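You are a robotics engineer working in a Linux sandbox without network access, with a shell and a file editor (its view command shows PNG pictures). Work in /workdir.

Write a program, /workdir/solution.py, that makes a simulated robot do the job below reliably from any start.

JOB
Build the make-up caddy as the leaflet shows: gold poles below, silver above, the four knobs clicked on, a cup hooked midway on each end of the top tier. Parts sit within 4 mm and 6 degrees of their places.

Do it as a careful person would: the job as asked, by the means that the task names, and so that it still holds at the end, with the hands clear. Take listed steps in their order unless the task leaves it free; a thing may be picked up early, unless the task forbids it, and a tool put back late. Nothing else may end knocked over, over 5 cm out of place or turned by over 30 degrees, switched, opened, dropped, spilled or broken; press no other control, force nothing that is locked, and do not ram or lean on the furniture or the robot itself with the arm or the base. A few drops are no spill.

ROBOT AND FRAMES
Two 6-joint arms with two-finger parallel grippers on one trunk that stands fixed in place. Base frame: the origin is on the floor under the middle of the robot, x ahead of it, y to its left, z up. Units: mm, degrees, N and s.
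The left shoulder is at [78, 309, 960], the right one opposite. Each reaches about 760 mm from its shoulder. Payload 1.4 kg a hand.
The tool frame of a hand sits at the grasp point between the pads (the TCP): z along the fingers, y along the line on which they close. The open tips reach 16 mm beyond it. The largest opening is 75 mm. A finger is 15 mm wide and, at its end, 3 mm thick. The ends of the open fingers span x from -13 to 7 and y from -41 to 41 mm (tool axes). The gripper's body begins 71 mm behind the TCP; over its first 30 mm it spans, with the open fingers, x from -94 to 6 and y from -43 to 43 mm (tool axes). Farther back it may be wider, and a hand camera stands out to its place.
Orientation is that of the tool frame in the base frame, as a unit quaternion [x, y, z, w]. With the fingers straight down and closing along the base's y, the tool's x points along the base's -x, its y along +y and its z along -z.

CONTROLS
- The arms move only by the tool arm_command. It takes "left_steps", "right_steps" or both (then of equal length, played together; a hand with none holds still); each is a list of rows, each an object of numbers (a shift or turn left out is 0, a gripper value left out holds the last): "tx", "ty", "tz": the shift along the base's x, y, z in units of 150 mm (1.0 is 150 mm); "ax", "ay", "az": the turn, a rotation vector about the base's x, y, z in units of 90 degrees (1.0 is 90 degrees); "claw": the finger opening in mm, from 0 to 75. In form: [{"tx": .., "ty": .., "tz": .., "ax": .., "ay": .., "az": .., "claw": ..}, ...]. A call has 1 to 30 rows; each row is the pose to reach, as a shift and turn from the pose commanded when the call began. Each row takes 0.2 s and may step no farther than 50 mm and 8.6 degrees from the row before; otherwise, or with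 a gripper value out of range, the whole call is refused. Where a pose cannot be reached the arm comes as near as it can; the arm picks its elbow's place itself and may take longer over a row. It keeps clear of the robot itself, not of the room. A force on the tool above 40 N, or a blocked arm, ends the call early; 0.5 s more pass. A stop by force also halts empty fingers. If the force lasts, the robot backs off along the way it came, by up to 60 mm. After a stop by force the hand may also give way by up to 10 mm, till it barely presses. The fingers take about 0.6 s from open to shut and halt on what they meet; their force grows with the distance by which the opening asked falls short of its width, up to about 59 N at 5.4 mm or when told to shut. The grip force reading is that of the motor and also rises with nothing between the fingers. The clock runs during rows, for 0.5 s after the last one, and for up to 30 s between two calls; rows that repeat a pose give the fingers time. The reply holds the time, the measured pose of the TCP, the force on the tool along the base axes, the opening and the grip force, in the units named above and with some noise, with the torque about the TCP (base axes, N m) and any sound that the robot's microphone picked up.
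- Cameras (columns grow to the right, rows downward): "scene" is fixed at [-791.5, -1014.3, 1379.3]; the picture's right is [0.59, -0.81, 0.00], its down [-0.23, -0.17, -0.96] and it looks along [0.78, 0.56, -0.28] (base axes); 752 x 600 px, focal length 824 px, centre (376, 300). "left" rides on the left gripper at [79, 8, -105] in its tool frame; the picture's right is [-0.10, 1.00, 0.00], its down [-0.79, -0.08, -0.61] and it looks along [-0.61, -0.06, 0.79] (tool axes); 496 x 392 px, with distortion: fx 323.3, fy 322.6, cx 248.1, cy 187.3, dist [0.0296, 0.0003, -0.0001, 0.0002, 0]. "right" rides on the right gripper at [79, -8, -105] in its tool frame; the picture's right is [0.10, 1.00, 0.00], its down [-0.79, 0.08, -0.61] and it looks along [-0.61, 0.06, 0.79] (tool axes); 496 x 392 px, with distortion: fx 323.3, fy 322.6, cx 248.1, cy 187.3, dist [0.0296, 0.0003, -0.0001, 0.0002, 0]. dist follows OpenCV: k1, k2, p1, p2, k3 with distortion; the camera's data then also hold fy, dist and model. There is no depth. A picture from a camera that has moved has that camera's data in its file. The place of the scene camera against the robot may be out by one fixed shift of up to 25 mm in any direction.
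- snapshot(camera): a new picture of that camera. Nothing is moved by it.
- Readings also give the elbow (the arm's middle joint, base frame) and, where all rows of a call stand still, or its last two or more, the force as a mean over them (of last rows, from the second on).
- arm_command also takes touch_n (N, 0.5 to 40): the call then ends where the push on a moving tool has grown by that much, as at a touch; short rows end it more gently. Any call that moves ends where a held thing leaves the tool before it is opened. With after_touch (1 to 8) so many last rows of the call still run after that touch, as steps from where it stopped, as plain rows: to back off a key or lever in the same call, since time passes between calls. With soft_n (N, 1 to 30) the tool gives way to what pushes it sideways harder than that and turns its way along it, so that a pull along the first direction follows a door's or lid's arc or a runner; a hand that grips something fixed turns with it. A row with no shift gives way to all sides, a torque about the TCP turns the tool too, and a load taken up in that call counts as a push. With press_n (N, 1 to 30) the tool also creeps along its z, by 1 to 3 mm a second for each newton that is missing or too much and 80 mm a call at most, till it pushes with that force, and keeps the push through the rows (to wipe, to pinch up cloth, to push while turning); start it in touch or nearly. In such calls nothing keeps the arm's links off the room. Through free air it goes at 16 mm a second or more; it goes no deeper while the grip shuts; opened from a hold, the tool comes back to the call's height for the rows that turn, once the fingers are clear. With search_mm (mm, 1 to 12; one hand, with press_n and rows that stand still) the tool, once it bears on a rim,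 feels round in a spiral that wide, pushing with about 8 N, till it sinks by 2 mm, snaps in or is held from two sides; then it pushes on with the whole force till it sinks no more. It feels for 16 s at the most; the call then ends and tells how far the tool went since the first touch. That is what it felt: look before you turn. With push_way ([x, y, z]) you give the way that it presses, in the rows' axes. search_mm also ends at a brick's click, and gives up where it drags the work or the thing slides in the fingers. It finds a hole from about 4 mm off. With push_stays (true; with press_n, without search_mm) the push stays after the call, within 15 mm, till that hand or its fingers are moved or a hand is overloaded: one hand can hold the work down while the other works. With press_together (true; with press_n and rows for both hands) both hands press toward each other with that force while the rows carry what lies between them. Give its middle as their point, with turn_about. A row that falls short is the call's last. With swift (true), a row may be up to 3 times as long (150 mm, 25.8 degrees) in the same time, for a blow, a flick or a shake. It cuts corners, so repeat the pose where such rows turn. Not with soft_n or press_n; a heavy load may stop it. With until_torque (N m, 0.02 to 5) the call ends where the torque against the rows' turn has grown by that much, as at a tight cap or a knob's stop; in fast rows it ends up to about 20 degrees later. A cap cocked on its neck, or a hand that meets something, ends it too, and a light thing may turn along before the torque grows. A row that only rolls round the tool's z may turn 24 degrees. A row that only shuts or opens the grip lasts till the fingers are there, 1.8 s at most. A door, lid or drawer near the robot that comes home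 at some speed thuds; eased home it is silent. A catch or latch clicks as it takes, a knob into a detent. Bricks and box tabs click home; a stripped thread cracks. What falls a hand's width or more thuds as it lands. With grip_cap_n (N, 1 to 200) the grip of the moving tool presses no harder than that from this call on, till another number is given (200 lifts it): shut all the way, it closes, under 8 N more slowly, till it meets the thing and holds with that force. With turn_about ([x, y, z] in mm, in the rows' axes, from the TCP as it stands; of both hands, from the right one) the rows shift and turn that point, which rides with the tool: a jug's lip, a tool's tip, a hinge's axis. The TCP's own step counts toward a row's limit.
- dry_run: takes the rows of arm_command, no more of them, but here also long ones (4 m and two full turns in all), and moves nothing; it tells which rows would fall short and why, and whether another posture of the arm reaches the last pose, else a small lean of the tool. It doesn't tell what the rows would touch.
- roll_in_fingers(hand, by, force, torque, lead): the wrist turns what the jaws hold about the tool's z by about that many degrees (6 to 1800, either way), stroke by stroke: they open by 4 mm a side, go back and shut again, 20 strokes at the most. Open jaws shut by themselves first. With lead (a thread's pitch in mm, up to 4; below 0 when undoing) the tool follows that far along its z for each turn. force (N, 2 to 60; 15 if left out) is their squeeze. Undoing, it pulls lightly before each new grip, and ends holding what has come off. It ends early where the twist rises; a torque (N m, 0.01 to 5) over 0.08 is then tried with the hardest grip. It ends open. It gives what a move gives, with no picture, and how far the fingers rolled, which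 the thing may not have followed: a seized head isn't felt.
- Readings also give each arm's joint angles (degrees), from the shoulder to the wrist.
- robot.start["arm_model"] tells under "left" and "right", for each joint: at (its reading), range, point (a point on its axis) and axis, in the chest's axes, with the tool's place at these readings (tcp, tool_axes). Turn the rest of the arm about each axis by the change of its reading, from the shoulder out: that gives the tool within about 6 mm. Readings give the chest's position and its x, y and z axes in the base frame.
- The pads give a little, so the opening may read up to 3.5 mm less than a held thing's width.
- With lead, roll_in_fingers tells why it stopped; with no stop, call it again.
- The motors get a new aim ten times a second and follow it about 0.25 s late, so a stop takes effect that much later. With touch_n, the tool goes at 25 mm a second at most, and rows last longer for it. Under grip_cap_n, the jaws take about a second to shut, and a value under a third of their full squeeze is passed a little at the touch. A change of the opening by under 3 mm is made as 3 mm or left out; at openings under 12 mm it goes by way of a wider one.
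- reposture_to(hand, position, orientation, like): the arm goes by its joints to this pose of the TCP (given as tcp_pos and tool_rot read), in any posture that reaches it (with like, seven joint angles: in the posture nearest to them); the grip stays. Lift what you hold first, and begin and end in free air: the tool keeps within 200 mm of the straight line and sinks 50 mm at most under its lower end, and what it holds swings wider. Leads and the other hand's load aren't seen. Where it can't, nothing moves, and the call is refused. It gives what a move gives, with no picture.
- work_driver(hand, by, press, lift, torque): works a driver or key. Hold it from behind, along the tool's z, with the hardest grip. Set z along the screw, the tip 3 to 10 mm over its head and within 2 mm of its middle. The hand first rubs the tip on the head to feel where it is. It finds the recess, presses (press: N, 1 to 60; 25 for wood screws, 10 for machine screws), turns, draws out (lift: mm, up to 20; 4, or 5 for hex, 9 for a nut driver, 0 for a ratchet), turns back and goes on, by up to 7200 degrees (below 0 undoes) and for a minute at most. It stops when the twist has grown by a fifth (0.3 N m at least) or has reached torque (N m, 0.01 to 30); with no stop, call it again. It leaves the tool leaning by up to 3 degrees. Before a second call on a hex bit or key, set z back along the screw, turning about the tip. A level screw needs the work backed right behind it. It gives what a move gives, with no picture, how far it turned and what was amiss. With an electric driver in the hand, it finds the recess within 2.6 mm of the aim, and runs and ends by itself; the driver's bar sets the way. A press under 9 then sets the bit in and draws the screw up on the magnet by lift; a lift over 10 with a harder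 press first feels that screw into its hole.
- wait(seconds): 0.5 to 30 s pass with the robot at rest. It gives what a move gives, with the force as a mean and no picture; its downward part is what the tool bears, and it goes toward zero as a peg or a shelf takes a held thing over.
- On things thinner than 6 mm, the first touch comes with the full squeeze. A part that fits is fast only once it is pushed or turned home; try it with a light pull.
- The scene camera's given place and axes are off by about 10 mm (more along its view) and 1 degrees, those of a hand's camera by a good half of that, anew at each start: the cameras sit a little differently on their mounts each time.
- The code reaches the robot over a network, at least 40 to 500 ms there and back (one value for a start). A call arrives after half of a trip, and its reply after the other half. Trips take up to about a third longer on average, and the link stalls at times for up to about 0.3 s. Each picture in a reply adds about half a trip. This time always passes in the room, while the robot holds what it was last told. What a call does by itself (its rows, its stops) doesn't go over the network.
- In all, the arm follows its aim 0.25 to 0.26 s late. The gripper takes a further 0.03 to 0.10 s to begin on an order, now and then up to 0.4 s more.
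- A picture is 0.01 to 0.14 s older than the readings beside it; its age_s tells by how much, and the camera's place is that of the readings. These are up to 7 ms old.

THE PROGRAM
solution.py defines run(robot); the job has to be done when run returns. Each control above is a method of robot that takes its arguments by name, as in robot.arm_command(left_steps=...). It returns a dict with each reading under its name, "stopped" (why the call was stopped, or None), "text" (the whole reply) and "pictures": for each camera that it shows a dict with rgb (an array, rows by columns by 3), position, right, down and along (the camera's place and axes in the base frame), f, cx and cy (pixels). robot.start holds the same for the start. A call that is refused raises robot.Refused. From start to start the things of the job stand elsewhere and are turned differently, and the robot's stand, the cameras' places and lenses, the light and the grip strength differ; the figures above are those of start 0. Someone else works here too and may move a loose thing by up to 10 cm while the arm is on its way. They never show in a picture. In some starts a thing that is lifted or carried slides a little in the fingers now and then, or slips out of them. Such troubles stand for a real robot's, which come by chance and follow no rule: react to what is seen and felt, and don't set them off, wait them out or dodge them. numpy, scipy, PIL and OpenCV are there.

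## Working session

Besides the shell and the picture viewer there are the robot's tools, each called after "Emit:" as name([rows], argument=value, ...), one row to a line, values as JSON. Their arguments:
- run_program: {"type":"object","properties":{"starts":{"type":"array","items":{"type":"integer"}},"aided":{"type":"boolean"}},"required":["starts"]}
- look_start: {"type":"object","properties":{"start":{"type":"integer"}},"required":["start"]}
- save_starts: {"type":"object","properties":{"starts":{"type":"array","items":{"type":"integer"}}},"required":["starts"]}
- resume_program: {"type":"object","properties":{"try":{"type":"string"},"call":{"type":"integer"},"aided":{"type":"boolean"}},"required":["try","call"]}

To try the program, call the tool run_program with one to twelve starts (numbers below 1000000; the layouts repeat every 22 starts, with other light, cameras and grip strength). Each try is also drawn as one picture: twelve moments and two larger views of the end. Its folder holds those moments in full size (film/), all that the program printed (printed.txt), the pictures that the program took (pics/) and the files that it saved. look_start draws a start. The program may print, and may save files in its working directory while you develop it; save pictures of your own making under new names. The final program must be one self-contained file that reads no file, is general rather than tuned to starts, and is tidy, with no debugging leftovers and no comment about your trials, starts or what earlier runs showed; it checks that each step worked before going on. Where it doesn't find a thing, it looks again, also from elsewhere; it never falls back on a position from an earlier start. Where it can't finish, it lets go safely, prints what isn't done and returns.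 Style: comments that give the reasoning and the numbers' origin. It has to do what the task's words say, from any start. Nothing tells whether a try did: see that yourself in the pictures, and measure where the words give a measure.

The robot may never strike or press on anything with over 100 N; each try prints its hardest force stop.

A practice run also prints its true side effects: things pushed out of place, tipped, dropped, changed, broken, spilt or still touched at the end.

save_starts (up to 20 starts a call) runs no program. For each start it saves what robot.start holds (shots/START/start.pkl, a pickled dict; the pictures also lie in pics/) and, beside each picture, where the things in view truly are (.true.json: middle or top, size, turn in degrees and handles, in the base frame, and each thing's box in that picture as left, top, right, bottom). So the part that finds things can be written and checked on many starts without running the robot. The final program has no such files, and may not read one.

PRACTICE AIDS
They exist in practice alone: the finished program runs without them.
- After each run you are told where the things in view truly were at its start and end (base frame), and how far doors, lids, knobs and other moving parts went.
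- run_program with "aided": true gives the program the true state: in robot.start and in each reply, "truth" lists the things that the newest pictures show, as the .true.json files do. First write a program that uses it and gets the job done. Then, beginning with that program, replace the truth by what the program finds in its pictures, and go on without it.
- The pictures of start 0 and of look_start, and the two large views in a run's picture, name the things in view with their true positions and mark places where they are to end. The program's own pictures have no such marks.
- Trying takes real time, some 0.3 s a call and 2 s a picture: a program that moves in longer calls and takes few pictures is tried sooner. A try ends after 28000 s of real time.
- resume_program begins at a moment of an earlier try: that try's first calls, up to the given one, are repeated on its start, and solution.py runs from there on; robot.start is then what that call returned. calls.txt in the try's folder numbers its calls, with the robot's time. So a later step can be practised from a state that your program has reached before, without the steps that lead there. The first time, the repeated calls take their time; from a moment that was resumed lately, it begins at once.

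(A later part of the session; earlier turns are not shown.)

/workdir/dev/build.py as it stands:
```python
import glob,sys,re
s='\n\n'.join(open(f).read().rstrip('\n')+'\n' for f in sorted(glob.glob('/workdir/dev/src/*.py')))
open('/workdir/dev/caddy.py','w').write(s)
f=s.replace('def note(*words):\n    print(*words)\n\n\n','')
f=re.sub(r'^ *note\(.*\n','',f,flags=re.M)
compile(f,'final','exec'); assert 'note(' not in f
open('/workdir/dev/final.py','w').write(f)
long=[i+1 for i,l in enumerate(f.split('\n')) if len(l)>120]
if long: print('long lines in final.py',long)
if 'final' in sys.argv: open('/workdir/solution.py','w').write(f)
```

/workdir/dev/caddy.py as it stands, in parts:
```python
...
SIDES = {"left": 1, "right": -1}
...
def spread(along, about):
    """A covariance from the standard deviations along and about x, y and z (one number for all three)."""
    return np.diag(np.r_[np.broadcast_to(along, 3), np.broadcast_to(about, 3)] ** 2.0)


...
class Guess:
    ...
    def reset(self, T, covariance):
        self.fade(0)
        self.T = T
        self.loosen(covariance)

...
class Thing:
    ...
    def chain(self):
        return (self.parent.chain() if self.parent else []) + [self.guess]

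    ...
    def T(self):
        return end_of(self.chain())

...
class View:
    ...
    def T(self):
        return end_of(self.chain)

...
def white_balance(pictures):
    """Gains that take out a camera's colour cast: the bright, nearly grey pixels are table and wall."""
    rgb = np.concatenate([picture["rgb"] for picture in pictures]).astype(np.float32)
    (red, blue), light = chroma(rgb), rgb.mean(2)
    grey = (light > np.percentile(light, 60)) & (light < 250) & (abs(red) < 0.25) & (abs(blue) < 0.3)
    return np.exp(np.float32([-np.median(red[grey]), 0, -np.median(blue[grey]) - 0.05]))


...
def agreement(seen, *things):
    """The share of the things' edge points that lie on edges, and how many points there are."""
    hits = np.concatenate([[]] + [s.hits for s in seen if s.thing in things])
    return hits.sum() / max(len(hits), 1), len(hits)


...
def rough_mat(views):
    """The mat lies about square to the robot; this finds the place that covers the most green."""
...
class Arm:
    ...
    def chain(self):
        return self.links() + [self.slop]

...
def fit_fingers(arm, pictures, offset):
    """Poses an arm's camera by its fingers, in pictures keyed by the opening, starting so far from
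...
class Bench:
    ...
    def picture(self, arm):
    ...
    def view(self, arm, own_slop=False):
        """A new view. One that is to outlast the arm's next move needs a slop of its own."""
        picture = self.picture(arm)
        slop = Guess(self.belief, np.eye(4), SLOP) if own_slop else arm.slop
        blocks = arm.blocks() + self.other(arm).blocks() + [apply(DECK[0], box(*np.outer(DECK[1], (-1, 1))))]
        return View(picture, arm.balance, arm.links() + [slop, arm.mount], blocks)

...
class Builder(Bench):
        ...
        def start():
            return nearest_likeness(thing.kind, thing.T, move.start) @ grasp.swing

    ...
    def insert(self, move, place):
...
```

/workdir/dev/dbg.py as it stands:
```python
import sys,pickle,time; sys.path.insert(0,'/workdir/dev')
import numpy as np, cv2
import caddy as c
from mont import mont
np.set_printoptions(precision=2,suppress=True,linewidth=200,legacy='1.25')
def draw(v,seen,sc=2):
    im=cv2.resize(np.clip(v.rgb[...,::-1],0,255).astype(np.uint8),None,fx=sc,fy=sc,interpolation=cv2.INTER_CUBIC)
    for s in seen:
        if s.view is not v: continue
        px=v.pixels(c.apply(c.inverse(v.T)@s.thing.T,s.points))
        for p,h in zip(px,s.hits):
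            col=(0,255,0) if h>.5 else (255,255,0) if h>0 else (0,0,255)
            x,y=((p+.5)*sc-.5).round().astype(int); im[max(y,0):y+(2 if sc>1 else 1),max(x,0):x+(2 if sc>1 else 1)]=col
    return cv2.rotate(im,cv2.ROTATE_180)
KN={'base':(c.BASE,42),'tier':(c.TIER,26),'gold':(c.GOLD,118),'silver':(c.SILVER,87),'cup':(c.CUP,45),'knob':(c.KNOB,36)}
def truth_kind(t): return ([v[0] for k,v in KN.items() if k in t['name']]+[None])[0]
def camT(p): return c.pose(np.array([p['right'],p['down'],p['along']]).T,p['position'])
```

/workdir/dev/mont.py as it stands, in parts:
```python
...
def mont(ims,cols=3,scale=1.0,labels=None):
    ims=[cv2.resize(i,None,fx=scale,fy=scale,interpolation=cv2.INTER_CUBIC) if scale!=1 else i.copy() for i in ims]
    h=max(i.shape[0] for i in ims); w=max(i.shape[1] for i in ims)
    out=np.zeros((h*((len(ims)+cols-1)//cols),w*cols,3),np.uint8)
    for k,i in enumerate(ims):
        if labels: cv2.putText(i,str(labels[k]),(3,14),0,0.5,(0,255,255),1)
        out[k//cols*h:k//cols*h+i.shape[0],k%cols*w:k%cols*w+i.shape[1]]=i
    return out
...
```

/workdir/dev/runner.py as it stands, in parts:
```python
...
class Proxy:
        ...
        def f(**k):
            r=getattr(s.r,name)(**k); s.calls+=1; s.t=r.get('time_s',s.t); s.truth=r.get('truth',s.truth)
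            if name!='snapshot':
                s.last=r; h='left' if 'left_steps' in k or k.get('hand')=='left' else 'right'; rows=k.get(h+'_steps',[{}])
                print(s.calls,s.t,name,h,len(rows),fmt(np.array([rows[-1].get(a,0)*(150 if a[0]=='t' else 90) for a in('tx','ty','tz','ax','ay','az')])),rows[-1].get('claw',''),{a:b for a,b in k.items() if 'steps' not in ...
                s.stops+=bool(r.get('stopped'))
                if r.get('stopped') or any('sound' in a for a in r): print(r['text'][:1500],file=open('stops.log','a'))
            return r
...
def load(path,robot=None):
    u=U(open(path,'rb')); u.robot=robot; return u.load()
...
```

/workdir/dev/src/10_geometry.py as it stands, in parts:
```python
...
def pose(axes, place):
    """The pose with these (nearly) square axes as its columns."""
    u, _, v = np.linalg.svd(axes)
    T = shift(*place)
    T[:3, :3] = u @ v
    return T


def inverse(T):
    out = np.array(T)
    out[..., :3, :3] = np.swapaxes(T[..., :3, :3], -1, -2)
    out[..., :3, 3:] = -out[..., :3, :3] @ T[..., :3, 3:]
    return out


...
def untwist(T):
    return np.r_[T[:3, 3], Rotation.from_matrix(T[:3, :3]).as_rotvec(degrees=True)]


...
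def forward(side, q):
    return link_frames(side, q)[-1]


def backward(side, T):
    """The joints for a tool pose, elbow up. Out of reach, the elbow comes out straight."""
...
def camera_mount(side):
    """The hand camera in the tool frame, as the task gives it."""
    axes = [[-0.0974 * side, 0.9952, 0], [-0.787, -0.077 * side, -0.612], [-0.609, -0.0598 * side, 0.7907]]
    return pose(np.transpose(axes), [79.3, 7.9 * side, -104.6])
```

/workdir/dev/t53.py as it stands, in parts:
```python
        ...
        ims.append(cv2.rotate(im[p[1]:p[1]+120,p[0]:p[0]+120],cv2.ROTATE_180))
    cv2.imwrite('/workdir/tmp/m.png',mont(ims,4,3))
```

```bash
cd /workdir; cat dev/runner.py; cat dev/src/60_arm.py; cat dev/src/30_filter.py; grep -h " mat \[" runs/01[5-8]_start*/log.txt
```

```text
"""dev runner: logs, overlays, checkpoints"""
import os; os.environ['OMP_NUM_THREADS']='1'; os.environ['OPENBLAS_NUM_THREADS']='1'
import resource,sys,pickle,time,traceback,shutil,importlib.util
import numpy as np, cv2
cv2.setNumThreads(1)
sys.path.insert(0,'/workdir/dev')
import caddy as c
from dbg import draw,mont,truth_kind
def fmt(w):
    if isinstance(w,(float,np.floating)): return '%.2f'%w
    if isinstance(w,np.ndarray): return '['+' '.join('%.1f'%x for x in w.ravel())+']'
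    if isinstance(w,(list,tuple)): return '('+' '.join(fmt(x) for x in w)+')'
    return str(w)
class Proxy:
    def __init__(s,robot,calls=0):
        s.r=robot; s.start=robot.start; s.Refused=robot.Refused; s.calls=calls; s.t=robot.start.get('time_s',0); s.truth=None; s.stops=0; s.cl=open('calls.log','w',buffering=1); s.last=robot.start
    def __getattr__(s,name):
        def f(**k):
            r=getattr(s.r,name)(**k); s.calls+=1; s.t=r.get('time_s',s.t); s.truth=r.get('truth',s.truth)
            if name!='snapshot':
                s.last=r; h='left' if 'left_steps' in k or k.get('hand')=='left' else 'right'; rows=k.get(h+'_steps',[{}])
                print(s.calls,s.t,name,h,len(rows),fmt(np.array([rows[-1].get(a,0)*(150 if a[0]=='t' else 90) for a in('tx','ty','tz','ax','ay','az')])),rows[-1].get('claw',''),{a:b for a,b in k.items() if 'steps' not in a} or '',r.get(h+'_tcp_pos'),'F',r.get(h+'_ft_force'),'w',r.get(h+'_gripper_width'),r.get(h+'_grasp_force'),r.get('stopped') or '',[l for l in r['text'].split('\n') if 'sound' in l.lower() or 'heard' in l.lower()] or '',file=s.cl)
                s.stops+=bool(r.get('stopped'))
                if r.get('stopped') or any('sound' in a for a in r): print(r['text'][:1500],file=open('stops.log','a'))
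            return r
        return f
KINDS={k.name:k for k in vars(c).values() if isinstance(k,c.Kind)}
class P(pickle.Pickler):
    def persistent_id(s,o):
        if isinstance(o,c.Kind): return o.name
        if isinstance(o,Proxy): return 'robot'
    def reducer_override(s,o):
        return (c.View,o.args) if isinstance(o,c.View) and hasattr(o,'args') and o.args[2] is o.chain and not getattr(s,'plain',0) else NotImplemented
class U(pickle.Unpickler):
    def persistent_load(s,n): return s.robot if n=='robot' else KINDS[n]
def load(path,robot=None):
    u=U(open(path,'rb')); u.robot=robot; return u.load()
def setup(robot,resume=None):
    calls=int(resume.split('_')[-1][:-4]) if resume else 0
    R=Proxy(robot,calls); log=open('log.txt','w',buffering=1); os.makedirs('ov',exist_ok=True); os.makedirs('ck',exist_ok=True)
    c.note=lambda *w: print('%d %.0f'%(R.calls,R.t),*map(fmt,w),file=log)
    shutil.copy('/workdir/dev/caddy.py','caddy_used.py')
    fit=c.fit
    def fit2(belief,views,things,wanted,*a,**k):
        seen=fit(belief,views,things,wanted,*a,**k)
        if belief is b.belief and 0<len(views)<=3:
            cv2.imwrite('ov/%04d.jpg'%R.calls,mont([draw(v,seen,2) for v in views],len(views)),[1,88])
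        return seen
    c.fit=fit2
    b=load(resume,R) if resume else c.Builder(R)
    return b,R
def checkpoint(b,R,name):
    P(open('ck/%s_%d.pkl'%(name.replace(' ',''),R.calls),'wb')).dump(b)
def tshort(t): return '%s %s y%d t%d'%(t['name'].split()[-1] if 'pole' not in t['name'] else t['name'].split()[1],fmt(np.array(t['centre'])).replace('.0',''),t.get('yaw',0),t.get('tilt',0))
def whole(robot,resume=None,until=None,max_t=2400,max_cpu=700,max_fail=12,max_stops=2,dump=True):
    """the whole job with logs and checkpoints"""
    b,R=setup(robot,resume); rec=open('rec.pkl','wb'); B=c.Builder; attempt,settle,survey=B.attempt,B.settle,B.survey
    os.makedirs('lk',exist_ok=True); init=c.View.__init__
    def init2(v,picture,balance,chain,blocks): init(v,picture,balance,chain,blocks); v.args=picture,balance,chain,blocks
    c.View.__init__=init2
    def settle2(s,views,things):
        if dump: seen,s.seen=s.seen,[]; P(open('lk/%04d.pkl'%R.calls,'wb')).dump((s,views,things)); s.seen=seen
        m=settle(s,views,things)
        pickle.dump(dict(call=R.calls,t=R.t,truth=R.truth,known=[(x.kind.name,x.T,x.parent in s.arms) for x in s.known],merits=[(x.kind.name,v) for x,v in m.items()],arms=[(a.T,a.reading,a.offsets) for a in s.arms]),rec); rec.flush()
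        return m
    def attempt2(s,name,action):
        n=sum(s.failures.values()); attempt(s,name,action)
        R.snapshot(camera='scene')
        if R.truth: print(R.calls,name,'|',' | '.join(tshort(t) for t in R.truth),file=open('truth.log','a'))
        c.note('done',name,'cpu',time.process_time(),'rss',resource.getrusage(0).ru_maxrss//1024); checkpoint(s,R,name)
        if until==name and n==sum(s.failures.values()): raise KeyboardInterrupt
    B.attempt,B.settle=attempt2,settle2
    t0=R.t; note=c.note
    def note2(*w):
        note(*w)
        if R.t-t0>max_t or time.process_time()>max_cpu or sum(b.failures.values())>max_fail or R.stops>=max_stops: note('LIMIT'); print('limit'); c.note=note; raise KeyboardInterrupt
    c.note=note2
    c.print=lambda *w:None
    try:
        b.build(); b.finish()
    except KeyboardInterrupt: pass
    except Exception: c.note(traceback.format_exc()); print(traceback.format_exc()[-300:])
    print('filled',len(b.filled),dict(b.failures),'t %.0f'%R.t)
# ----------------------------------------------------------------------------------------- arms

# The arms' typical errors, from cameras posed against parts whose places were known: the stand leans
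# back, the arm's weight tips it forward again (degrees a mm of reach), and the fingers are shorter
# than read. The slop is what such fixed errors leave unexplained from posture to posture.
STAND, SAG, SHORTER = shift(z=-2.8) @ turn(Y, -0.95), 0.001, shift(z=-4.8)
SLOP = spread(1.2, 0.22)
# Measured by pressing on a fixed thing: N m a radian for each joint, and the mm a newton by which
# the arm bends beyond what its motors read.
JOINT_STIFFNESS, FLEX = np.array([400, 400, 600, 13, 10.5, 10]), 0.35


class Arm:
    """One arm's readings, and the guesses that lead from them to where its tool really is."""

    def __init__(self, belief, name):
        self.name, self.side = name, SIDES[name]
        self.stand = Guess(belief, STAND, spread((12, 2, 1.5), (0.15, 0.25, 0)))
        sizes = (0.4, 0.4, 0.5, 3.0, 1.5, 2.0)          # the task: mostly 2 to 6 degrees in all
        self.errors = [Guess(belief, np.eye(4), spread(0, np.eye(3)[axis] * size))
                       for axis, size in zip(JOINT_AXES, sizes)]
        self.slop = Guess(belief, np.eye(4), SLOP)
        self.mount = Guess(belief, camera_mount(self.side), spread(0, 0))       # until it is calibrated
        self.reading, self.q, self.width, self.force = None, None, 75.0, np.zeros(3)
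        self.bias = np.zeros(3)                         # its camera's places count from a zero up to 1 mm off
        self.opening, self.way_up = 75.0, None          # while down at a part: how wide to open, where to rise to
        self.sent = None                                # while it presses: where the command has got to
        self.balance, self.lens = None, None            # its camera's colour gains, and a view of the open hand

    def read(self, T):
        """Takes a new reading of the tool. The slop changes wholly over some 150 mm or 30 degrees."""
        if self.reading is not None:
            step = step_between(self.reading, T)
            share = math.exp(-norm(step[:3]) / 300 - norm(step[3:]) / 60)
            self.slop.fade(share)
            self.slop.loosen((1 - share ** 2) * SLOP)
            self.slop.T = twist(share * untwist(self.slop.T))
        self.reading, self.q = T, backward(self.side, T)

    def footing(self, tool):
        """The chain of poses that carries the arm while it reaches out to this pose of the tool."""
        x, y, _ = np.moveaxis(tool[..., :3, 3] - shoulder(self.side), -1, 0)
        sag = turn(X, -SAG * y) @ turn(Y, SAG * x)
        return [shift(*shoulder(self.side)), self.stand, sag @ shift(*-shoulder(self.side))]

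    def links(self):
        joints = [link for pair in zip(link_steps(self.side, self.q), self.errors) for link in pair]
        return self.footing(forward(self.side, self.q + self.offsets)) + joints + [FLANGE_TO_TOOL @ SHORTER]

    def chain(self):
        return self.links() + [self.slop]

    @property
    def T(self):
        return end_of(self.chain())

    @property
    def offsets(self):
        """True joint angles minus read ones."""
        return np.array([untwist(error.T)[3 + axis] for error, axis in zip(self.errors, JOINT_AXES)])

    def frames(self, q):
        """Where the joints and the tool really are at these read angles, the slop apart."""
        *joints, tool = link_frames(self.side, q + self.offsets)
        footing = end_of(self.footing(tool))
        return [footing @ T for T in (*joints, tool @ SHORTER)]

    def joints_for(self, T):
        """The read joint angles at which the real tool is at T, the slop apart."""
        tool = T
        for _ in range(2):
            tool = inverse(end_of(self.footing(tool))) @ T @ inverse(SHORTER)
        return backward(self.side, tool) - self.offsets

    def reading_for(self, T):
        return forward(self.side, self.joints_for(T @ inverse(self.slop.T)))

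    def lead_for(self, newtons):
        """By what step the command must lead the tool for it to press straight down that much harder."""
        frames = link_frames(self.side, self.q)
        torques = [T[:3, axis] @ cross(frames[-1][:3, 3] - T[:3, 3], np.array([0, 0, -newtons / 1000]))
                   for T, axis in zip(frames, JOINT_AXES)]
        ahead = forward(self.side, self.q + np.degrees(torques / JOINT_STIFFNESS))
        return step_between(self.reading, shift(z=-FLEX * newtons) @ ahead)

    def blocks(self):
        frames = self.frames(self.q)[:-1] + [self.T]
        return [apply(frames[link], corners) for link, corners in arm_blocks(self.side, self.width)]


def fit_fingers(arm, pictures, offset):
    """Poses an arm's camera by its fingers, in pictures keyed by the opening, starting so far from
    the given place. Gives the agreement, the pose and its covariance."""
    belief, seen = Belief(), []
    mount = Guess(belief, inverse(SHORTER) @ camera_mount(arm.side), spread(6, 0.45))
    for width, picture in pictures.items():
        fingers = [Thing(belief, FINGERS[s], None, shift(y=s * width / 2), spread(0.1, 0.05)) for s in (1, -1)]
        means, body = belief.saved()[0], arm_blocks(arm.side, width)[0][1]
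        if not seen:
            mount.T = shift(*offset) @ mount.T
        seen += fit(belief, [View(picture, arm.balance, [mount], [body])], fingers, fingers, means=means)
    return agreement(seen, *(s.thing for s in seen))[0], mount.T, belief.P[mount.slot, mount.slot]
# -------------------------------------------------------------------------- the Kalman filter

def spread(along, about):
    """A covariance from the standard deviations along and about x, y and z (one number for all three)."""
    return np.diag(np.r_[np.broadcast_to(along, 3), np.broadcast_to(about, 3)] ** 2.0)


class Belief:
    """The joint covariance of all uncertain poses, each with six numbers in its own frame."""

    def __init__(self):
        self.guesses, self.P = [], np.zeros((0, 0))

    def saved(self):
        return [guess.T for guess in self.guesses], self.P.copy()

    def restore(self, saved):
        for guess, T in zip(self.guesses, saved[0]):
            guess.T = T
        self.P = saved[1].copy()

    def forget_from(self, count):
        del self.guesses[count:]
        self.P = self.P[:6 * count, :6 * count].copy()

    def follow(self, chain):
        """The pose at the end of a chain of poses and guesses, and how the state twists it."""
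        T, J = np.eye(4), np.zeros((6, len(self.P)))
        for link in chain:
            if isinstance(link, Guess):
                T = T @ link.T
                J[:, link.slot] = adjoint(T)
            else:
                T = T @ link
        return T, J


class Guess:
    """An uncertain pose."""

    def __init__(self, belief, T, covariance):
        self.belief, self.slot = belief, slice(len(belief.P), len(belief.P) + 6)
        belief.guesses.append(self)
        belief.P = np.pad(belief.P, (0, 6))
        self.reset(T, covariance)

    def reset(self, T, covariance):
        self.fade(0)
        self.T = T
        self.loosen(covariance)

    def fade(self, share):
        self.belief.P[self.slot] *= share
        self.belief.P[:, self.slot] *= share

    def loosen(self, covariance):
        self.belief.P[self.slot, self.slot] += covariance


def end_of(chain):
    T = np.eye(4)
    for link in chain:
        T = T @ (link.T if isinstance(link, Guess) else link)
    return T


class Thing:
    """A part, posed in the frame of what carries it: the mat, a hand or another part."""

    def __init__(self, belief, kind, parent, T, covariance):
        self.kind, self.parent, self.guess = kind, parent, Guess(belief, T, covariance)
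        self.seated = False         # whether it is home in its parent, so that they move as one

    def chain(self):
        return (self.parent.chain() if self.parent else []) + [self.guess]

    @property
    def T(self):
        return end_of(self.chain())

    @property
    def middle(self):
        return apply(self.T, self.kind.shape.middle)

    def doubt(self, along, about, frame=None):
        """A covariance along and about a frame's axes; by default the base's axes through the middle."""
        to_own = adjoint(inverse(self.T) @ (shift(*self.middle) if frame is None else frame))
        return to_own @ spread(along, about) @ to_own.T

    def loosen(self, *doubt):
        self.guess.loosen(self.doubt(*doubt))

    def put(self, parent, T, *doubt):
        """Starts anew at T, carried by this parent."""
        self.parent = parent
        self.guess.reset(inverse(parent.T) @ T, spread(0, 0))
        self.loosen(*doubt)

    def root(self):
        """What moves when this thing is pushed. A cup slides along the wall that it hangs on."""
        return self.parent.root() if self.seated and self.kind is not CUP else self

    def rides_on(self, other):
        return self is other or self.parent is other or (
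            isinstance(self.parent, Thing) and self.parent.rides_on(other))
60 68 mat [455.6 -85.8 753.7 -0.0 0.1 -2.6] (0.70 1540) ([-0.4 0.1 -0.9 -0.8 0.0 -1.5] [-0.0 -0.2 -0.7 0.9 -1.7 0.5])
62 83 mat [578.2 -91.4 754.1 0.0 0.1 0.0] (0.69 1597) ([1.3 0.0 -1.0 -0.8 0.4 0.5] [0.8 -0.1 -0.9 -3.6 0.9 3.1])
60 78 mat [465.8 -101.9 754.0 -0.1 0.1 3.2] (0.62 1667) ([1.1 0.4 -0.9 -1.5 -1.3 0.4] [0.6 0.2 -1.7 -2.0 -1.4 -0.2])
60 62 mat [449.1 -120.2 753.2 -0.0 0.1 -4.0] (0.69 1643) ([-1.9 -0.1 -0.7 -1.1 0.4 -0.1] [-1.9 0.1 -0.1 3.4 -0.0 1.5])
62 76 mat [403.5 63.1 753.7 0.0 0.1 0.2] (0.64 1449) ([1.0 0.2 -1.2 0.3 -0.8 -0.0] [-0.0 0.2 -1.2 -1.0 0.9 -1.5])
62 69 mat [509.5 64.8 753.4 -0.0 0.1 3.8] (0.72 1609) ([1.1 -0.1 -0.4 0.5 0.0 -0.9] [0.5 -0.3 -1.0 -1.2 0.6 -2.7])
62 86 mat [536.9 -60.7 753.5 -0.0 0.0 2.8] (0.72 1568) ([-0.1 0.3 -0.4 3.5 0.4 1.5] [0.2 0.1 -0.9 2.5 -0.1 1.5])
62 65 mat [392.6 -135.4 754.2 -0.0 0.1 2.3] (0.65 1564) ([1.3 0.3 0.3 5.2 -0.2 2.5] [1.1 -0.2 -0.5 2.6 -1.4 -0.2])
60 68 mat [516.7 -89.5 754.1 0.0 -0.0 0.8] (0.67 1616) ([0.0 0.3 0.1 2.7 2.1 -0.5] [0.0 -0.1 -0.0 -2.1 2.1 2.3])
60 52 mat [456.8 -82.4 754.3 0.0 0.0 -2.2] (0.74 1494) ([-0.2 0.4 -0.1 -1.7 0.0 -1.2] [0.3 0.1 0.2 0.1 -1.6 0.5])
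62 73 mat [508.4 58.9 754.2 0.0 0.0 3.1] (0.75 1574) ([0.1 0.3 0.1 0.0 -0.1 -0.2] [-0.1 0.2 -0.1 -1.9 0.7 -2.7])
62 62 mat [539.1 -59.9 754.6 -0.0 0.0 2.4] (0.72 1495) ([0.1 0.5 0.2 3.3 0.2 0.8] [-0.1 0.2 0.2 1.2 0.0 1.3])
60 70 mat [389.2 -142.3 755.1 -0.0 0.0 1.0] (0.66 1540) ([-0.2 0.2 0.8 5.0 -0.6 2.5] [0.3 -0.1 0.3 2.0 -1.5 -0.8])
60 59 mat [473.1 -112.9 754.5 0.0 0.0 -2.2] (0.74 1694) ([0.0 0.1 0.2 0.4 -0.1 -1.7] [-0.0 0.1 0.4 1.0 -0.8 2.8])
62 65 mat [496.0 10.2 754.7 -0.0 0.0 1.0] (0.79 1749) ([0.0 -0.3 0.1 -1.1 -0.1 -0.0] [-0.2 0.3 0.6 3.7 0.9 2.6])
62 71 mat [537.1 17.8 754.1 0.0 -0.0 -1.2] (0.62 1710) ([-0.0 0.0 0.2 1.0 0.3 2.1] [0.1 -0.2 -0.1 -2.7 -0.1 0.2])
60 56 mat [453.0 -106.3 754.5 0.0 0.0 -2.0] (0.73 1610) ([0.1 0.2 0.0 -1.9 0.4 0.1] [-0.2 0.2 0.4 3.1 0.3 1.7])
64 65 mat [539.3 -58.4 754.5 -0.0 0.0 2.5] (0.72 1553) ([0.0 0.5 0.2 3.3 0.3 0.9] [-0.0 0.1 0.1 1.3 0.0 1.4])
62 66 mat [529.8 -38.8 754.9 0.0 0.0 -1.4] (0.74 1696) ([-0.2 -0.0 0.3 0.6 -0.1 -2.6] [0.1 0.3 0.5 3.5 -0.1 3.8])
62 69 mat [420.1 -5.5 753.9 -0.0 -0.0 -0.9] (0.68 1419) ([0.0 -0.2 -0.0 -3.9 -0.5 4.8] [-0.1 -0.1 -0.0 -1.8 -0.3 -0.6])
60 57 mat [456.8 -42.1 754.1 0.0 0.0 -1.5] (0.70 1591) ([0.2 0.1 0.2 -2.3 -2.1 -0.9] [-0.2 0.3 -0.1 -0.4 -1.3 1.1])
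62 71 mat [592.8 -31.5 753.6 0.0 0.0 0.7] (0.49 1607) ([-0.8 -0.0 0.2 -2.4 2.4 3.5] [0.6 -0.1 -0.9 -3.2 -0.9 -1.0])
64 73 mat [390.8 -121.1 754.4 0.0 0.0 1.8] (0.71 1333) ([0.2 0.4 0.3 1.6 -2.1 -0.8] [-0.2 -0.0 0.0 1.2 -0.5 -1.6])
62 60 mat [579.8 -119.6 754.0 0.0 0.0 -1.3] (0.76 1523) ([-0.1 0.3 0.1 -0.2 -0.3 -3.8] [0.2 0.6 0.1 1.2 -0.9 -2.0])
60 60 mat [516.6 -88.3 754.3 -0.0 0.0 0.8] (0.70 1590) ([0.0 0.1 0.3 2.6 2.1 -0.3] [0.0 0.0 0.0 -2.2 2.0 2.3])
62 82 mat [601.0 -49.2 754.5 0.0 0.0 -2.1] (0.73 1659) ([-0.2 0.0 0.1 -3.8 0.2 -1.3] [0.3 -0.0 0.2 -2.0 -1.5 -0.9])
60 71 mat [496.8 -85.7 754.3 0.0 0.0 -0.7] (0.62 1516) ([-0.1 -0.0 0.2 -0.8 -1.8 1.0] [0.1 0.2 0.3 1.0 -2.9 -2.4])
62 61 mat [451.9 -107.5 754.5 0.0 0.0 -2.0] (0.70 1608) ([0.0 -0.0 0.1 -1.8 0.2 -0.0] [-0.1 0.3 0.5 3.2 0.1 1.6])
```

```bash
cd /workdir; ls dev; cat runs/018_start30/pics/024_right.json; head -30 runs/018_start30/calls.txt | cut -c1-150; grep -l "survey\|rough_mat" dev/*.py; ls runs
```

```text
__pycache__
ba.py
build.py
caddy.py
crop.py
dbg.py
e1.py
e2.py
e3.py
e30.py
e31.py
e32.py
e33.py
e34.py
e4.py
ed.py
fake.py
final.py
lg.py
lib0.py
mont.py
runner.py
sim.py
src
summ.py
t1.py
t10.py
t11.py
t12.py
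t13.py
t14.py
t15.py
t16.py
t17.py
t18.py
t19.py
t2.py
t20.py
t21.py
t22.py
t23.py
t24.py
t25.py
t26.py
t3.py
t30.py
t31.py
t32.py
t33.py
t34.py
t35.py
t36.py
t37.py
t38.py
t39.py
t4.py
t40.py
t41.py
t42.py
t43.py
t5.py
t50.py
t51.py
t52.py
t53.py
t54.py
t55.py
t56.py
t57.py
t6.py
t7.py
t8.py
t9.py
top.py
vis0.py
{"position": [221.8, -345.4, 1123.5], "right": [-0.1837, 0.983, -0.0057], "down": [0.7759, 0.1486, 0.6131], "along": [0.6034, 0.1082, -0.79], "f": 323.3, "cx": 248.1, "cy": 187.3, "fy": 322.6, "dist": [0.0296, 0.0003, -0.0001, 0.0002, 0], "model": "radial", "age_s": 0.015}1 0.1 s dry_run
2 2.3 s arm_command
3 4.0 s arm_command
4 4.1 s snapshot
5 5.8 s arm_command
6 5.9 s snapshot
7 6.7 s dry_run
8 8.9 s arm_command
9 10.5 s arm_command
10 10.7 s snapshot
11 12.4 s arm_command
12 12.5 s snapshot
13 13.4 s dry_run
14 15.6 s arm_command
15 15.7 s snapshot
16 15.9 s dry_run
17 17.8 s arm_command
18 17.9 s snapshot
19 18.1 s dry_run
20 20.4 s arm_command
21 20.5 s snapshot
22 20.7 s dry_run
23 22.6 s arm_command
24 22.7 s snapshot
25 23.3 s dry_run
26 25.3 s arm_command
27 25.4 s snapshot
28 25.6 s dry_run
29 28.1 s arm_command
30 28.2 s dry_run
dev/caddy.py
dev/e2.py
dev/e34.py
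dev/fake.py
dev/final.py
dev/runner.py
dev/t35.py
dev/t39.py
dev/t5.py
dev/t51.py
dev/t52.py
dev/t7.py
002_start1
003_start0
004_start0
004_start19
005_start12
005_start18
005_start2
005_start9
006_start1
006_start10
006_start11
006_start16
006_start17
006_start2
006_start3
006_start6
006_start7
006_start8
007_start0
007_start2
008_start0
008_start3
009_start0
010_start0
011_start1
011_start11
011_start12
011_start16
011_start18
011_start2
011_start3
011_start8
012_start0
013_start0
013_start3
014_start1
014_start13
014_start14
014_start16
014_start18
014_start3
014_start4
014_start7
015_start1
015_start13
015_start14
015_start16
015_start18
015_start3
015_start4
015_start7
016_start15
016_start23
016_start25
016_start26
016_start29
016_start32
016_start34
016_start5
017_start38
017_start48
018_start22
018_start24
018_start28
018_start30
018_start31
018_start33
018_start37
018_start39
018_start41
018_start60
```

```bash
cd /workdir; cat > dev/t60.py <<'EOF'
"""offline survey data: cache(run) -> pickled (builder, views before the mat fit)"""
import os,sys,glob,json,pickle,time,re
sys.path.insert(0,'/workdir/dev')
from runner import *
from scipy.spatial.transform import Rotation
c.note=lambda *w:None
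def pic(f):
    p=json.load(open(f[:-4]+'.json')); p['rgb']=cv2.imread(f)[...,::-1].copy(); return p
class Rob:
    Refused=RuntimeError
    def __init__(s,d):
        s.start={}
        for n in('left','right'):
            p=pic(d+'/pics/000_%s.png'%n); cam=c.pose(np.transpose([p['right'],p['down'],p['along']]),p['position']); T=cam@c.inverse(c.camera_mount(c.SIDES[n]))
            s.start.update({n+'_tool_rot':Rotation.from_matrix(T[:3,:3]).as_quat(),n+'_tcp_pos':T[:3,3],n+'_gripper_width':74.9,n+'_ft_force':[0,0,0]})
    def snapshot(s,camera): return {'pictures':{camera:s.p}}
def data(run):
    d='/workdir/runs/'+run; f='/workdir/tmp/sv_%s.pkl'%run
    fs=sorted(x for x in glob.glob(d+'/pics/*.png') if 'scene' not in x and '/000_' not in x)
    if not os.path.exists(f):
        r=Rob(d); b=c.Builder(r); out=[]
        nl=sum(' fingers ' in l for l in open(d+'/log.txt').readlines()[:8])
        if nl!=2: return None
        for k,arm in enumerate(b.arms):
            pictures={}
            for x,w in zip(fs[2*k:2*k+2],(20.,74.9)):
                r.p=pic(x); pictures[w]=b.picture(arm)
            arm.balance=c.white_balance([r.p])
            res=[c.fit_fingers(arm,pictures,o) for o in np.r_[np.zeros((1,3)),7*np.eye(3),-7*np.eye(3)]]
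            out.append((arm.balance,)+max(res,key=lambda x:x[0])[1:])
        pickle.dump(out,open(f,'wb'))
    return d,fs[4:20],pickle.load(open(f,'rb'))
def make(dat,extra=None):
    """extra: {arm name: joint errors added to the readings}"""
    d,fs,cal=dat; r=Rob(d); b=c.Builder(r); views=[]
    for arm,(bal,m,cov) in zip(b.arms,cal): arm.balance=bal; arm.mount.reset(m,cov)
    for x in fs:
        arm=b.arms['right' in x.split('/')[-1]]; r.p=p=pic(x)
        if extra is not None:
            cam=c.pose(np.transpose([p['right'],p['down'],p['along']]),p['position']); M=c.camera_mount(arm.side)
            cam=c.forward(arm.side,c.backward(arm.side,cam@c.inverse(M))+extra[arm.name])@M
            p['right'],p['down'],p['along']=cam[:3,:3].T; p['position']=cam[:3,3]
        views.append(b.view(arm,own_slop=True))
    return b,views
RUNS=sorted(x.split('/')[-1] for x in glob.glob('/workdir/runs/01[5-9]_start*')+glob.glob('/workdir/runs/02*_start*'))
if __name__=='__main__':
    for run in RUNS[int(sys.argv[1])::2]:
        t=time.process_time(); x=data(run); print(run,x is not None,time.process_time()-t,flush=True)
EOF
python3 dev/build.py; (python3 dev/t60.py 0 > tmp/a.txt 2>&1 &) ; python3 dev/t60.py 1 > tmp/b.txt 2>&1; sleep 3; tail -n 20 tmp/a.txt tmp/b.txt
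```

```text
==> tmp/a.txt <==
Traceback (most recent call last):
  File "/workdir/dev/t60.py", line 48, in <module>
    t=time.process_time(); x=data(run); print(run,x is not None,time.process_time()-t,flush=True)
                             ~~~~^^^^^
  File "/workdir/dev/t60.py", line 32, in data
    return d,fs[4:20],pickle.load(open(f,'rb'))
                      ~~~~~~~~~~~^^^^^^^^^^^^^^
_pickle.UnpicklingError: A load persistent id instruction was encountered, but no persistent_load function was specified.

==> tmp/b.txt <==
Traceback (most recent call last):
  File "/workdir/dev/t60.py", line 48, in <module>
    t=time.process_time(); x=data(run); print(run,x is not None,time.process_time()-t,flush=True)
                             ~~~~^^^^^
  File "/workdir/dev/t60.py", line 32, in data
    return d,fs[4:20],pickle.load(open(f,'rb'))
                      ~~~~~~~~~~~^^^^^^^^^^^^^^
_pickle.UnpicklingError: A load persistent id instruction was encountered, but no persistent_load function was specified.
```

```bash
cd /workdir; sed -i "s#tmp/sv_%s#tmp/cal60_%s#" dev/t60.py; (python3 dev/t60.py 0 > tmp/a.txt 2>&1 &) ; python3 dev/t60.py 1 > tmp/b.txt 2>&1; sleep 3; tail -n 20 tmp/a.txt tmp/b.txt
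```

```text
==> tmp/a.txt <==
015_start1 False 0.02437632700000003
015_start14 False 0.021188095000000073
015_start18 False 0.019401624000000006
015_start4 False 0.016621287999999956
016_start15 True 1.106529296
016_start25 True 1.244615443
016_start29 True 1.5956609100000003
016_start34 True 1.4527648370000001
017_start38 True 1.150142605
018_start22 True 1.2057140649999996
018_start28 True 1.1432778670000001
018_start31 True 1.1919733580000003
018_start37 True 1.3898134929999983
018_start41 True 1.2675230230000007

==> tmp/b.txt <==
015_start13 False 0.017487562000000012
015_start16 False 0.01665083199999995
015_start3 False 0.017013758999999906
015_start7 False 0.015837471999999964
016_start23 True 1.112529516
016_start26 True 1.1106098809999998
016_start32 True 1.5075555470000004
016_start5 True 1.0813075870000004
017_start48 True 1.5769879729999996
018_start24 True 1.1197438809999998
018_start30 True 1.2341999489999989
018_start33 True 1.210004863
018_start39 True 1.1557121979999998
018_start60 True 1.2738755190000006
```

```bash
cd /workdir; cat > dev/t61.py <<'EOF'
from t60 import *
def base(b,views):
    b.mat.guess.reset(c.rough_mat(views[:4]),c.spread((25,25,1),(0.05,0.05,3)))
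    prior=b.belief.P.copy(); c.fit(b.belief,views,b.known,[b.mat],60); b.belief.P=prior
    return b.fit(views,12)
def rep(b,seen,views):
    per=[c.agreement([s for s in seen if s.view.chain[-1] is a.mount],*b.known)[0] for a in b.arms]
    return fmt(c.untwist(b.mat.T)[[0,1,5]])+' %.2f %d '%c.agreement(seen,b.mat)+fmt(per)+fmt([a.offsets for a in b.arms])
if __name__=='__main__':
    for run in sys.argv[1:] or RUNS:
        dat=data(run)
        if not dat: continue
        b,views=make(dat); t=time.process_time(); seen=base(b,views)
        print(run,rep(b,seen,views),'%.1f s'%(time.process_time()-t),fmt(c.rough_mat(views[:4])[:2,3]),flush=True)
        if len(sys.argv)==2: cv2.imwrite('/workdir/tmp/m.png',mont([draw(v,seen,1) for v in views],4))
EOF
cd dev; python3 t61.py; python3 t61.py 018_start30
```

```text
016_start15 [516.8 -89.4 0.8] 0.67 1618 (0.80 0.74)([0.0 0.3 0.1 2.7 2.1 -0.6] [0.0 -0.1 -0.0 -2.1 2.1 2.3]) 4.0 s [520.0 -90.0]
016_start23 [456.4 -82.1 -2.2] 0.74 1492 (0.87 0.82)([-0.2 0.3 0.1 -1.8 0.0 -1.1] [0.2 0.1 0.1 0.2 -1.6 0.6]) 3.9 s [450.0 -80.0]
016_start25 [508.3 58.9 3.1] 0.75 1574 (0.77 0.84)([0.1 0.3 0.1 0.0 -0.1 -0.2] [-0.1 0.2 -0.1 -1.9 0.7 -2.7]) 4.6 s [500.0 60.0]
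016_start26 [538.8 -59.7 2.4] 0.72 1497 (0.86 0.81)([0.1 0.5 0.3 3.3 0.2 0.8] [-0.1 0.2 0.2 1.2 0.0 1.3]) 4.4 s [530.0 -60.0]
016_start29 [389.1 -142.2 1.0] 0.66 1541 (0.77 0.80)([-0.2 0.2 0.9 5.0 -0.6 2.5] [0.3 -0.1 0.3 2.0 -1.5 -0.8]) 4.1 s [390.0 -140.0]
016_start32 [472.9 -112.9 -2.2] 0.74 1694 (0.80 0.83)([0.0 0.1 0.2 0.4 -0.1 -1.7] [0.0 0.2 0.4 1.0 -0.8 2.9]) 4.4 s [470.0 -110.0]
016_start34 [496.0 10.3 1.0] 0.79 1747 (0.88 0.82)([0.1 -0.3 0.1 -1.1 -0.1 -0.0] [-0.2 0.3 0.6 3.7 0.9 2.5]) 4.5 s [500.0 10.0]
016_start5 [537.0 17.9 -1.2] 0.62 1714 (0.77 0.71)([-0.0 0.1 0.3 0.9 0.3 2.2] [0.1 -0.2 -0.2 -2.6 -0.1 0.2]) 4.9 s [540.0 20.0]
017_start38 [453.2 -106.2 -2.0] 0.72 1612 (0.85 0.82)([0.1 0.2 0.1 -1.9 0.4 0.1] [-0.2 0.3 0.2 3.2 0.3 1.8]) 4.6 s [450.0 -110.0]
017_start48 [539.2 -58.3 2.5] 0.72 1553 (0.80 0.80)([0.0 0.5 0.3 3.3 0.3 0.9] [-0.0 0.1 0.1 1.3 0.0 1.4]) 4.1 s [530.0 -60.0]
018_start22 [529.8 -39.1 -1.5] 0.74 1698 (0.83 0.85)([-0.2 -0.0 0.3 0.6 -0.1 -2.6] [0.2 0.3 0.6 3.5 -0.1 3.7]) 4.7 s [530.0 -40.0]
018_start24 [420.1 -5.5 -0.9] 0.67 1422 (0.80 0.76)([0.0 -0.2 -0.0 -3.9 -0.5 4.8] [-0.1 -0.1 -0.0 -1.9 -0.3 -0.6]) 5.0 s [420.0 -10.0]
018_start28 [456.7 -42.0 -1.5] 0.70 1591 (0.88 0.73)([0.2 0.1 0.2 -2.3 -2.1 -0.9] [-0.2 0.3 -0.1 -0.4 -1.3 1.1]) 5.0 s [450.0 -40.0]
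018_start30 [592.0 -31.1 0.6] 0.50 1613 (0.85 0.26)([-0.8 -0.0 0.2 -2.4 2.4 3.5] [0.7 -0.3 -0.8 -2.8 -1.0 -1.5]) 4.2 s [590.0 -30.0]
018_start31 [390.0 -120.8 1.9] 0.69 1410 (0.80 0.75)([0.2 0.3 0.3 1.6 -2.1 -0.8] [-0.2 -0.0 -0.1 1.2 -0.5 -1.5]) 4.2 s [390.0 -120.0]
018_start33 [579.8 -119.6 -1.3] 0.76 1523 (0.85 0.83)([-0.1 0.3 0.1 -0.2 -0.3 -3.8] [0.2 0.6 0.1 1.2 -0.9 -2.0]) 4.2 s [580.0 -120.0]
018_start37 [516.3 -88.3 0.9] 0.70 1589 (0.83 0.81)([0.0 0.1 0.3 2.6 2.2 -0.3] [0.0 -0.0 0.1 -2.3 2.0 2.3]) 3.9 s [520.0 -90.0]
018_start39 [601.1 -49.1 -2.1] 0.73 1661 (0.81 0.82)([-0.2 0.0 0.1 -3.8 0.2 -1.3] [0.2 -0.0 0.2 -2.0 -1.5 -0.8]) 4.2 s [600.0 -50.0]
018_start41 [497.1 -85.8 -0.7] 0.62 1517 (0.73 0.78)([-0.1 0.0 0.1 -0.8 -1.8 0.9] [0.1 0.2 0.3 1.0 -2.9 -2.4]) 4.0 s [500.0 -90.0]
018_start60 [451.9 -107.2 -2.0] 0.69 1610 (0.85 0.79)([0.0 -0.0 0.2 -1.8 0.2 0.0] [-0.1 0.3 0.5 3.2 0.1 1.6]) 3.9 s [450.0 -110.0]
018_start30 [592.0 -31.1 0.6] 0.50 1613 (0.85 0.26)([-0.8 -0.0 0.2 -2.4 2.4 3.5] [0.7 -0.3 -0.8 -2.8 -1.0 -1.5]) 4.1 s [590.0 -30.0]
```

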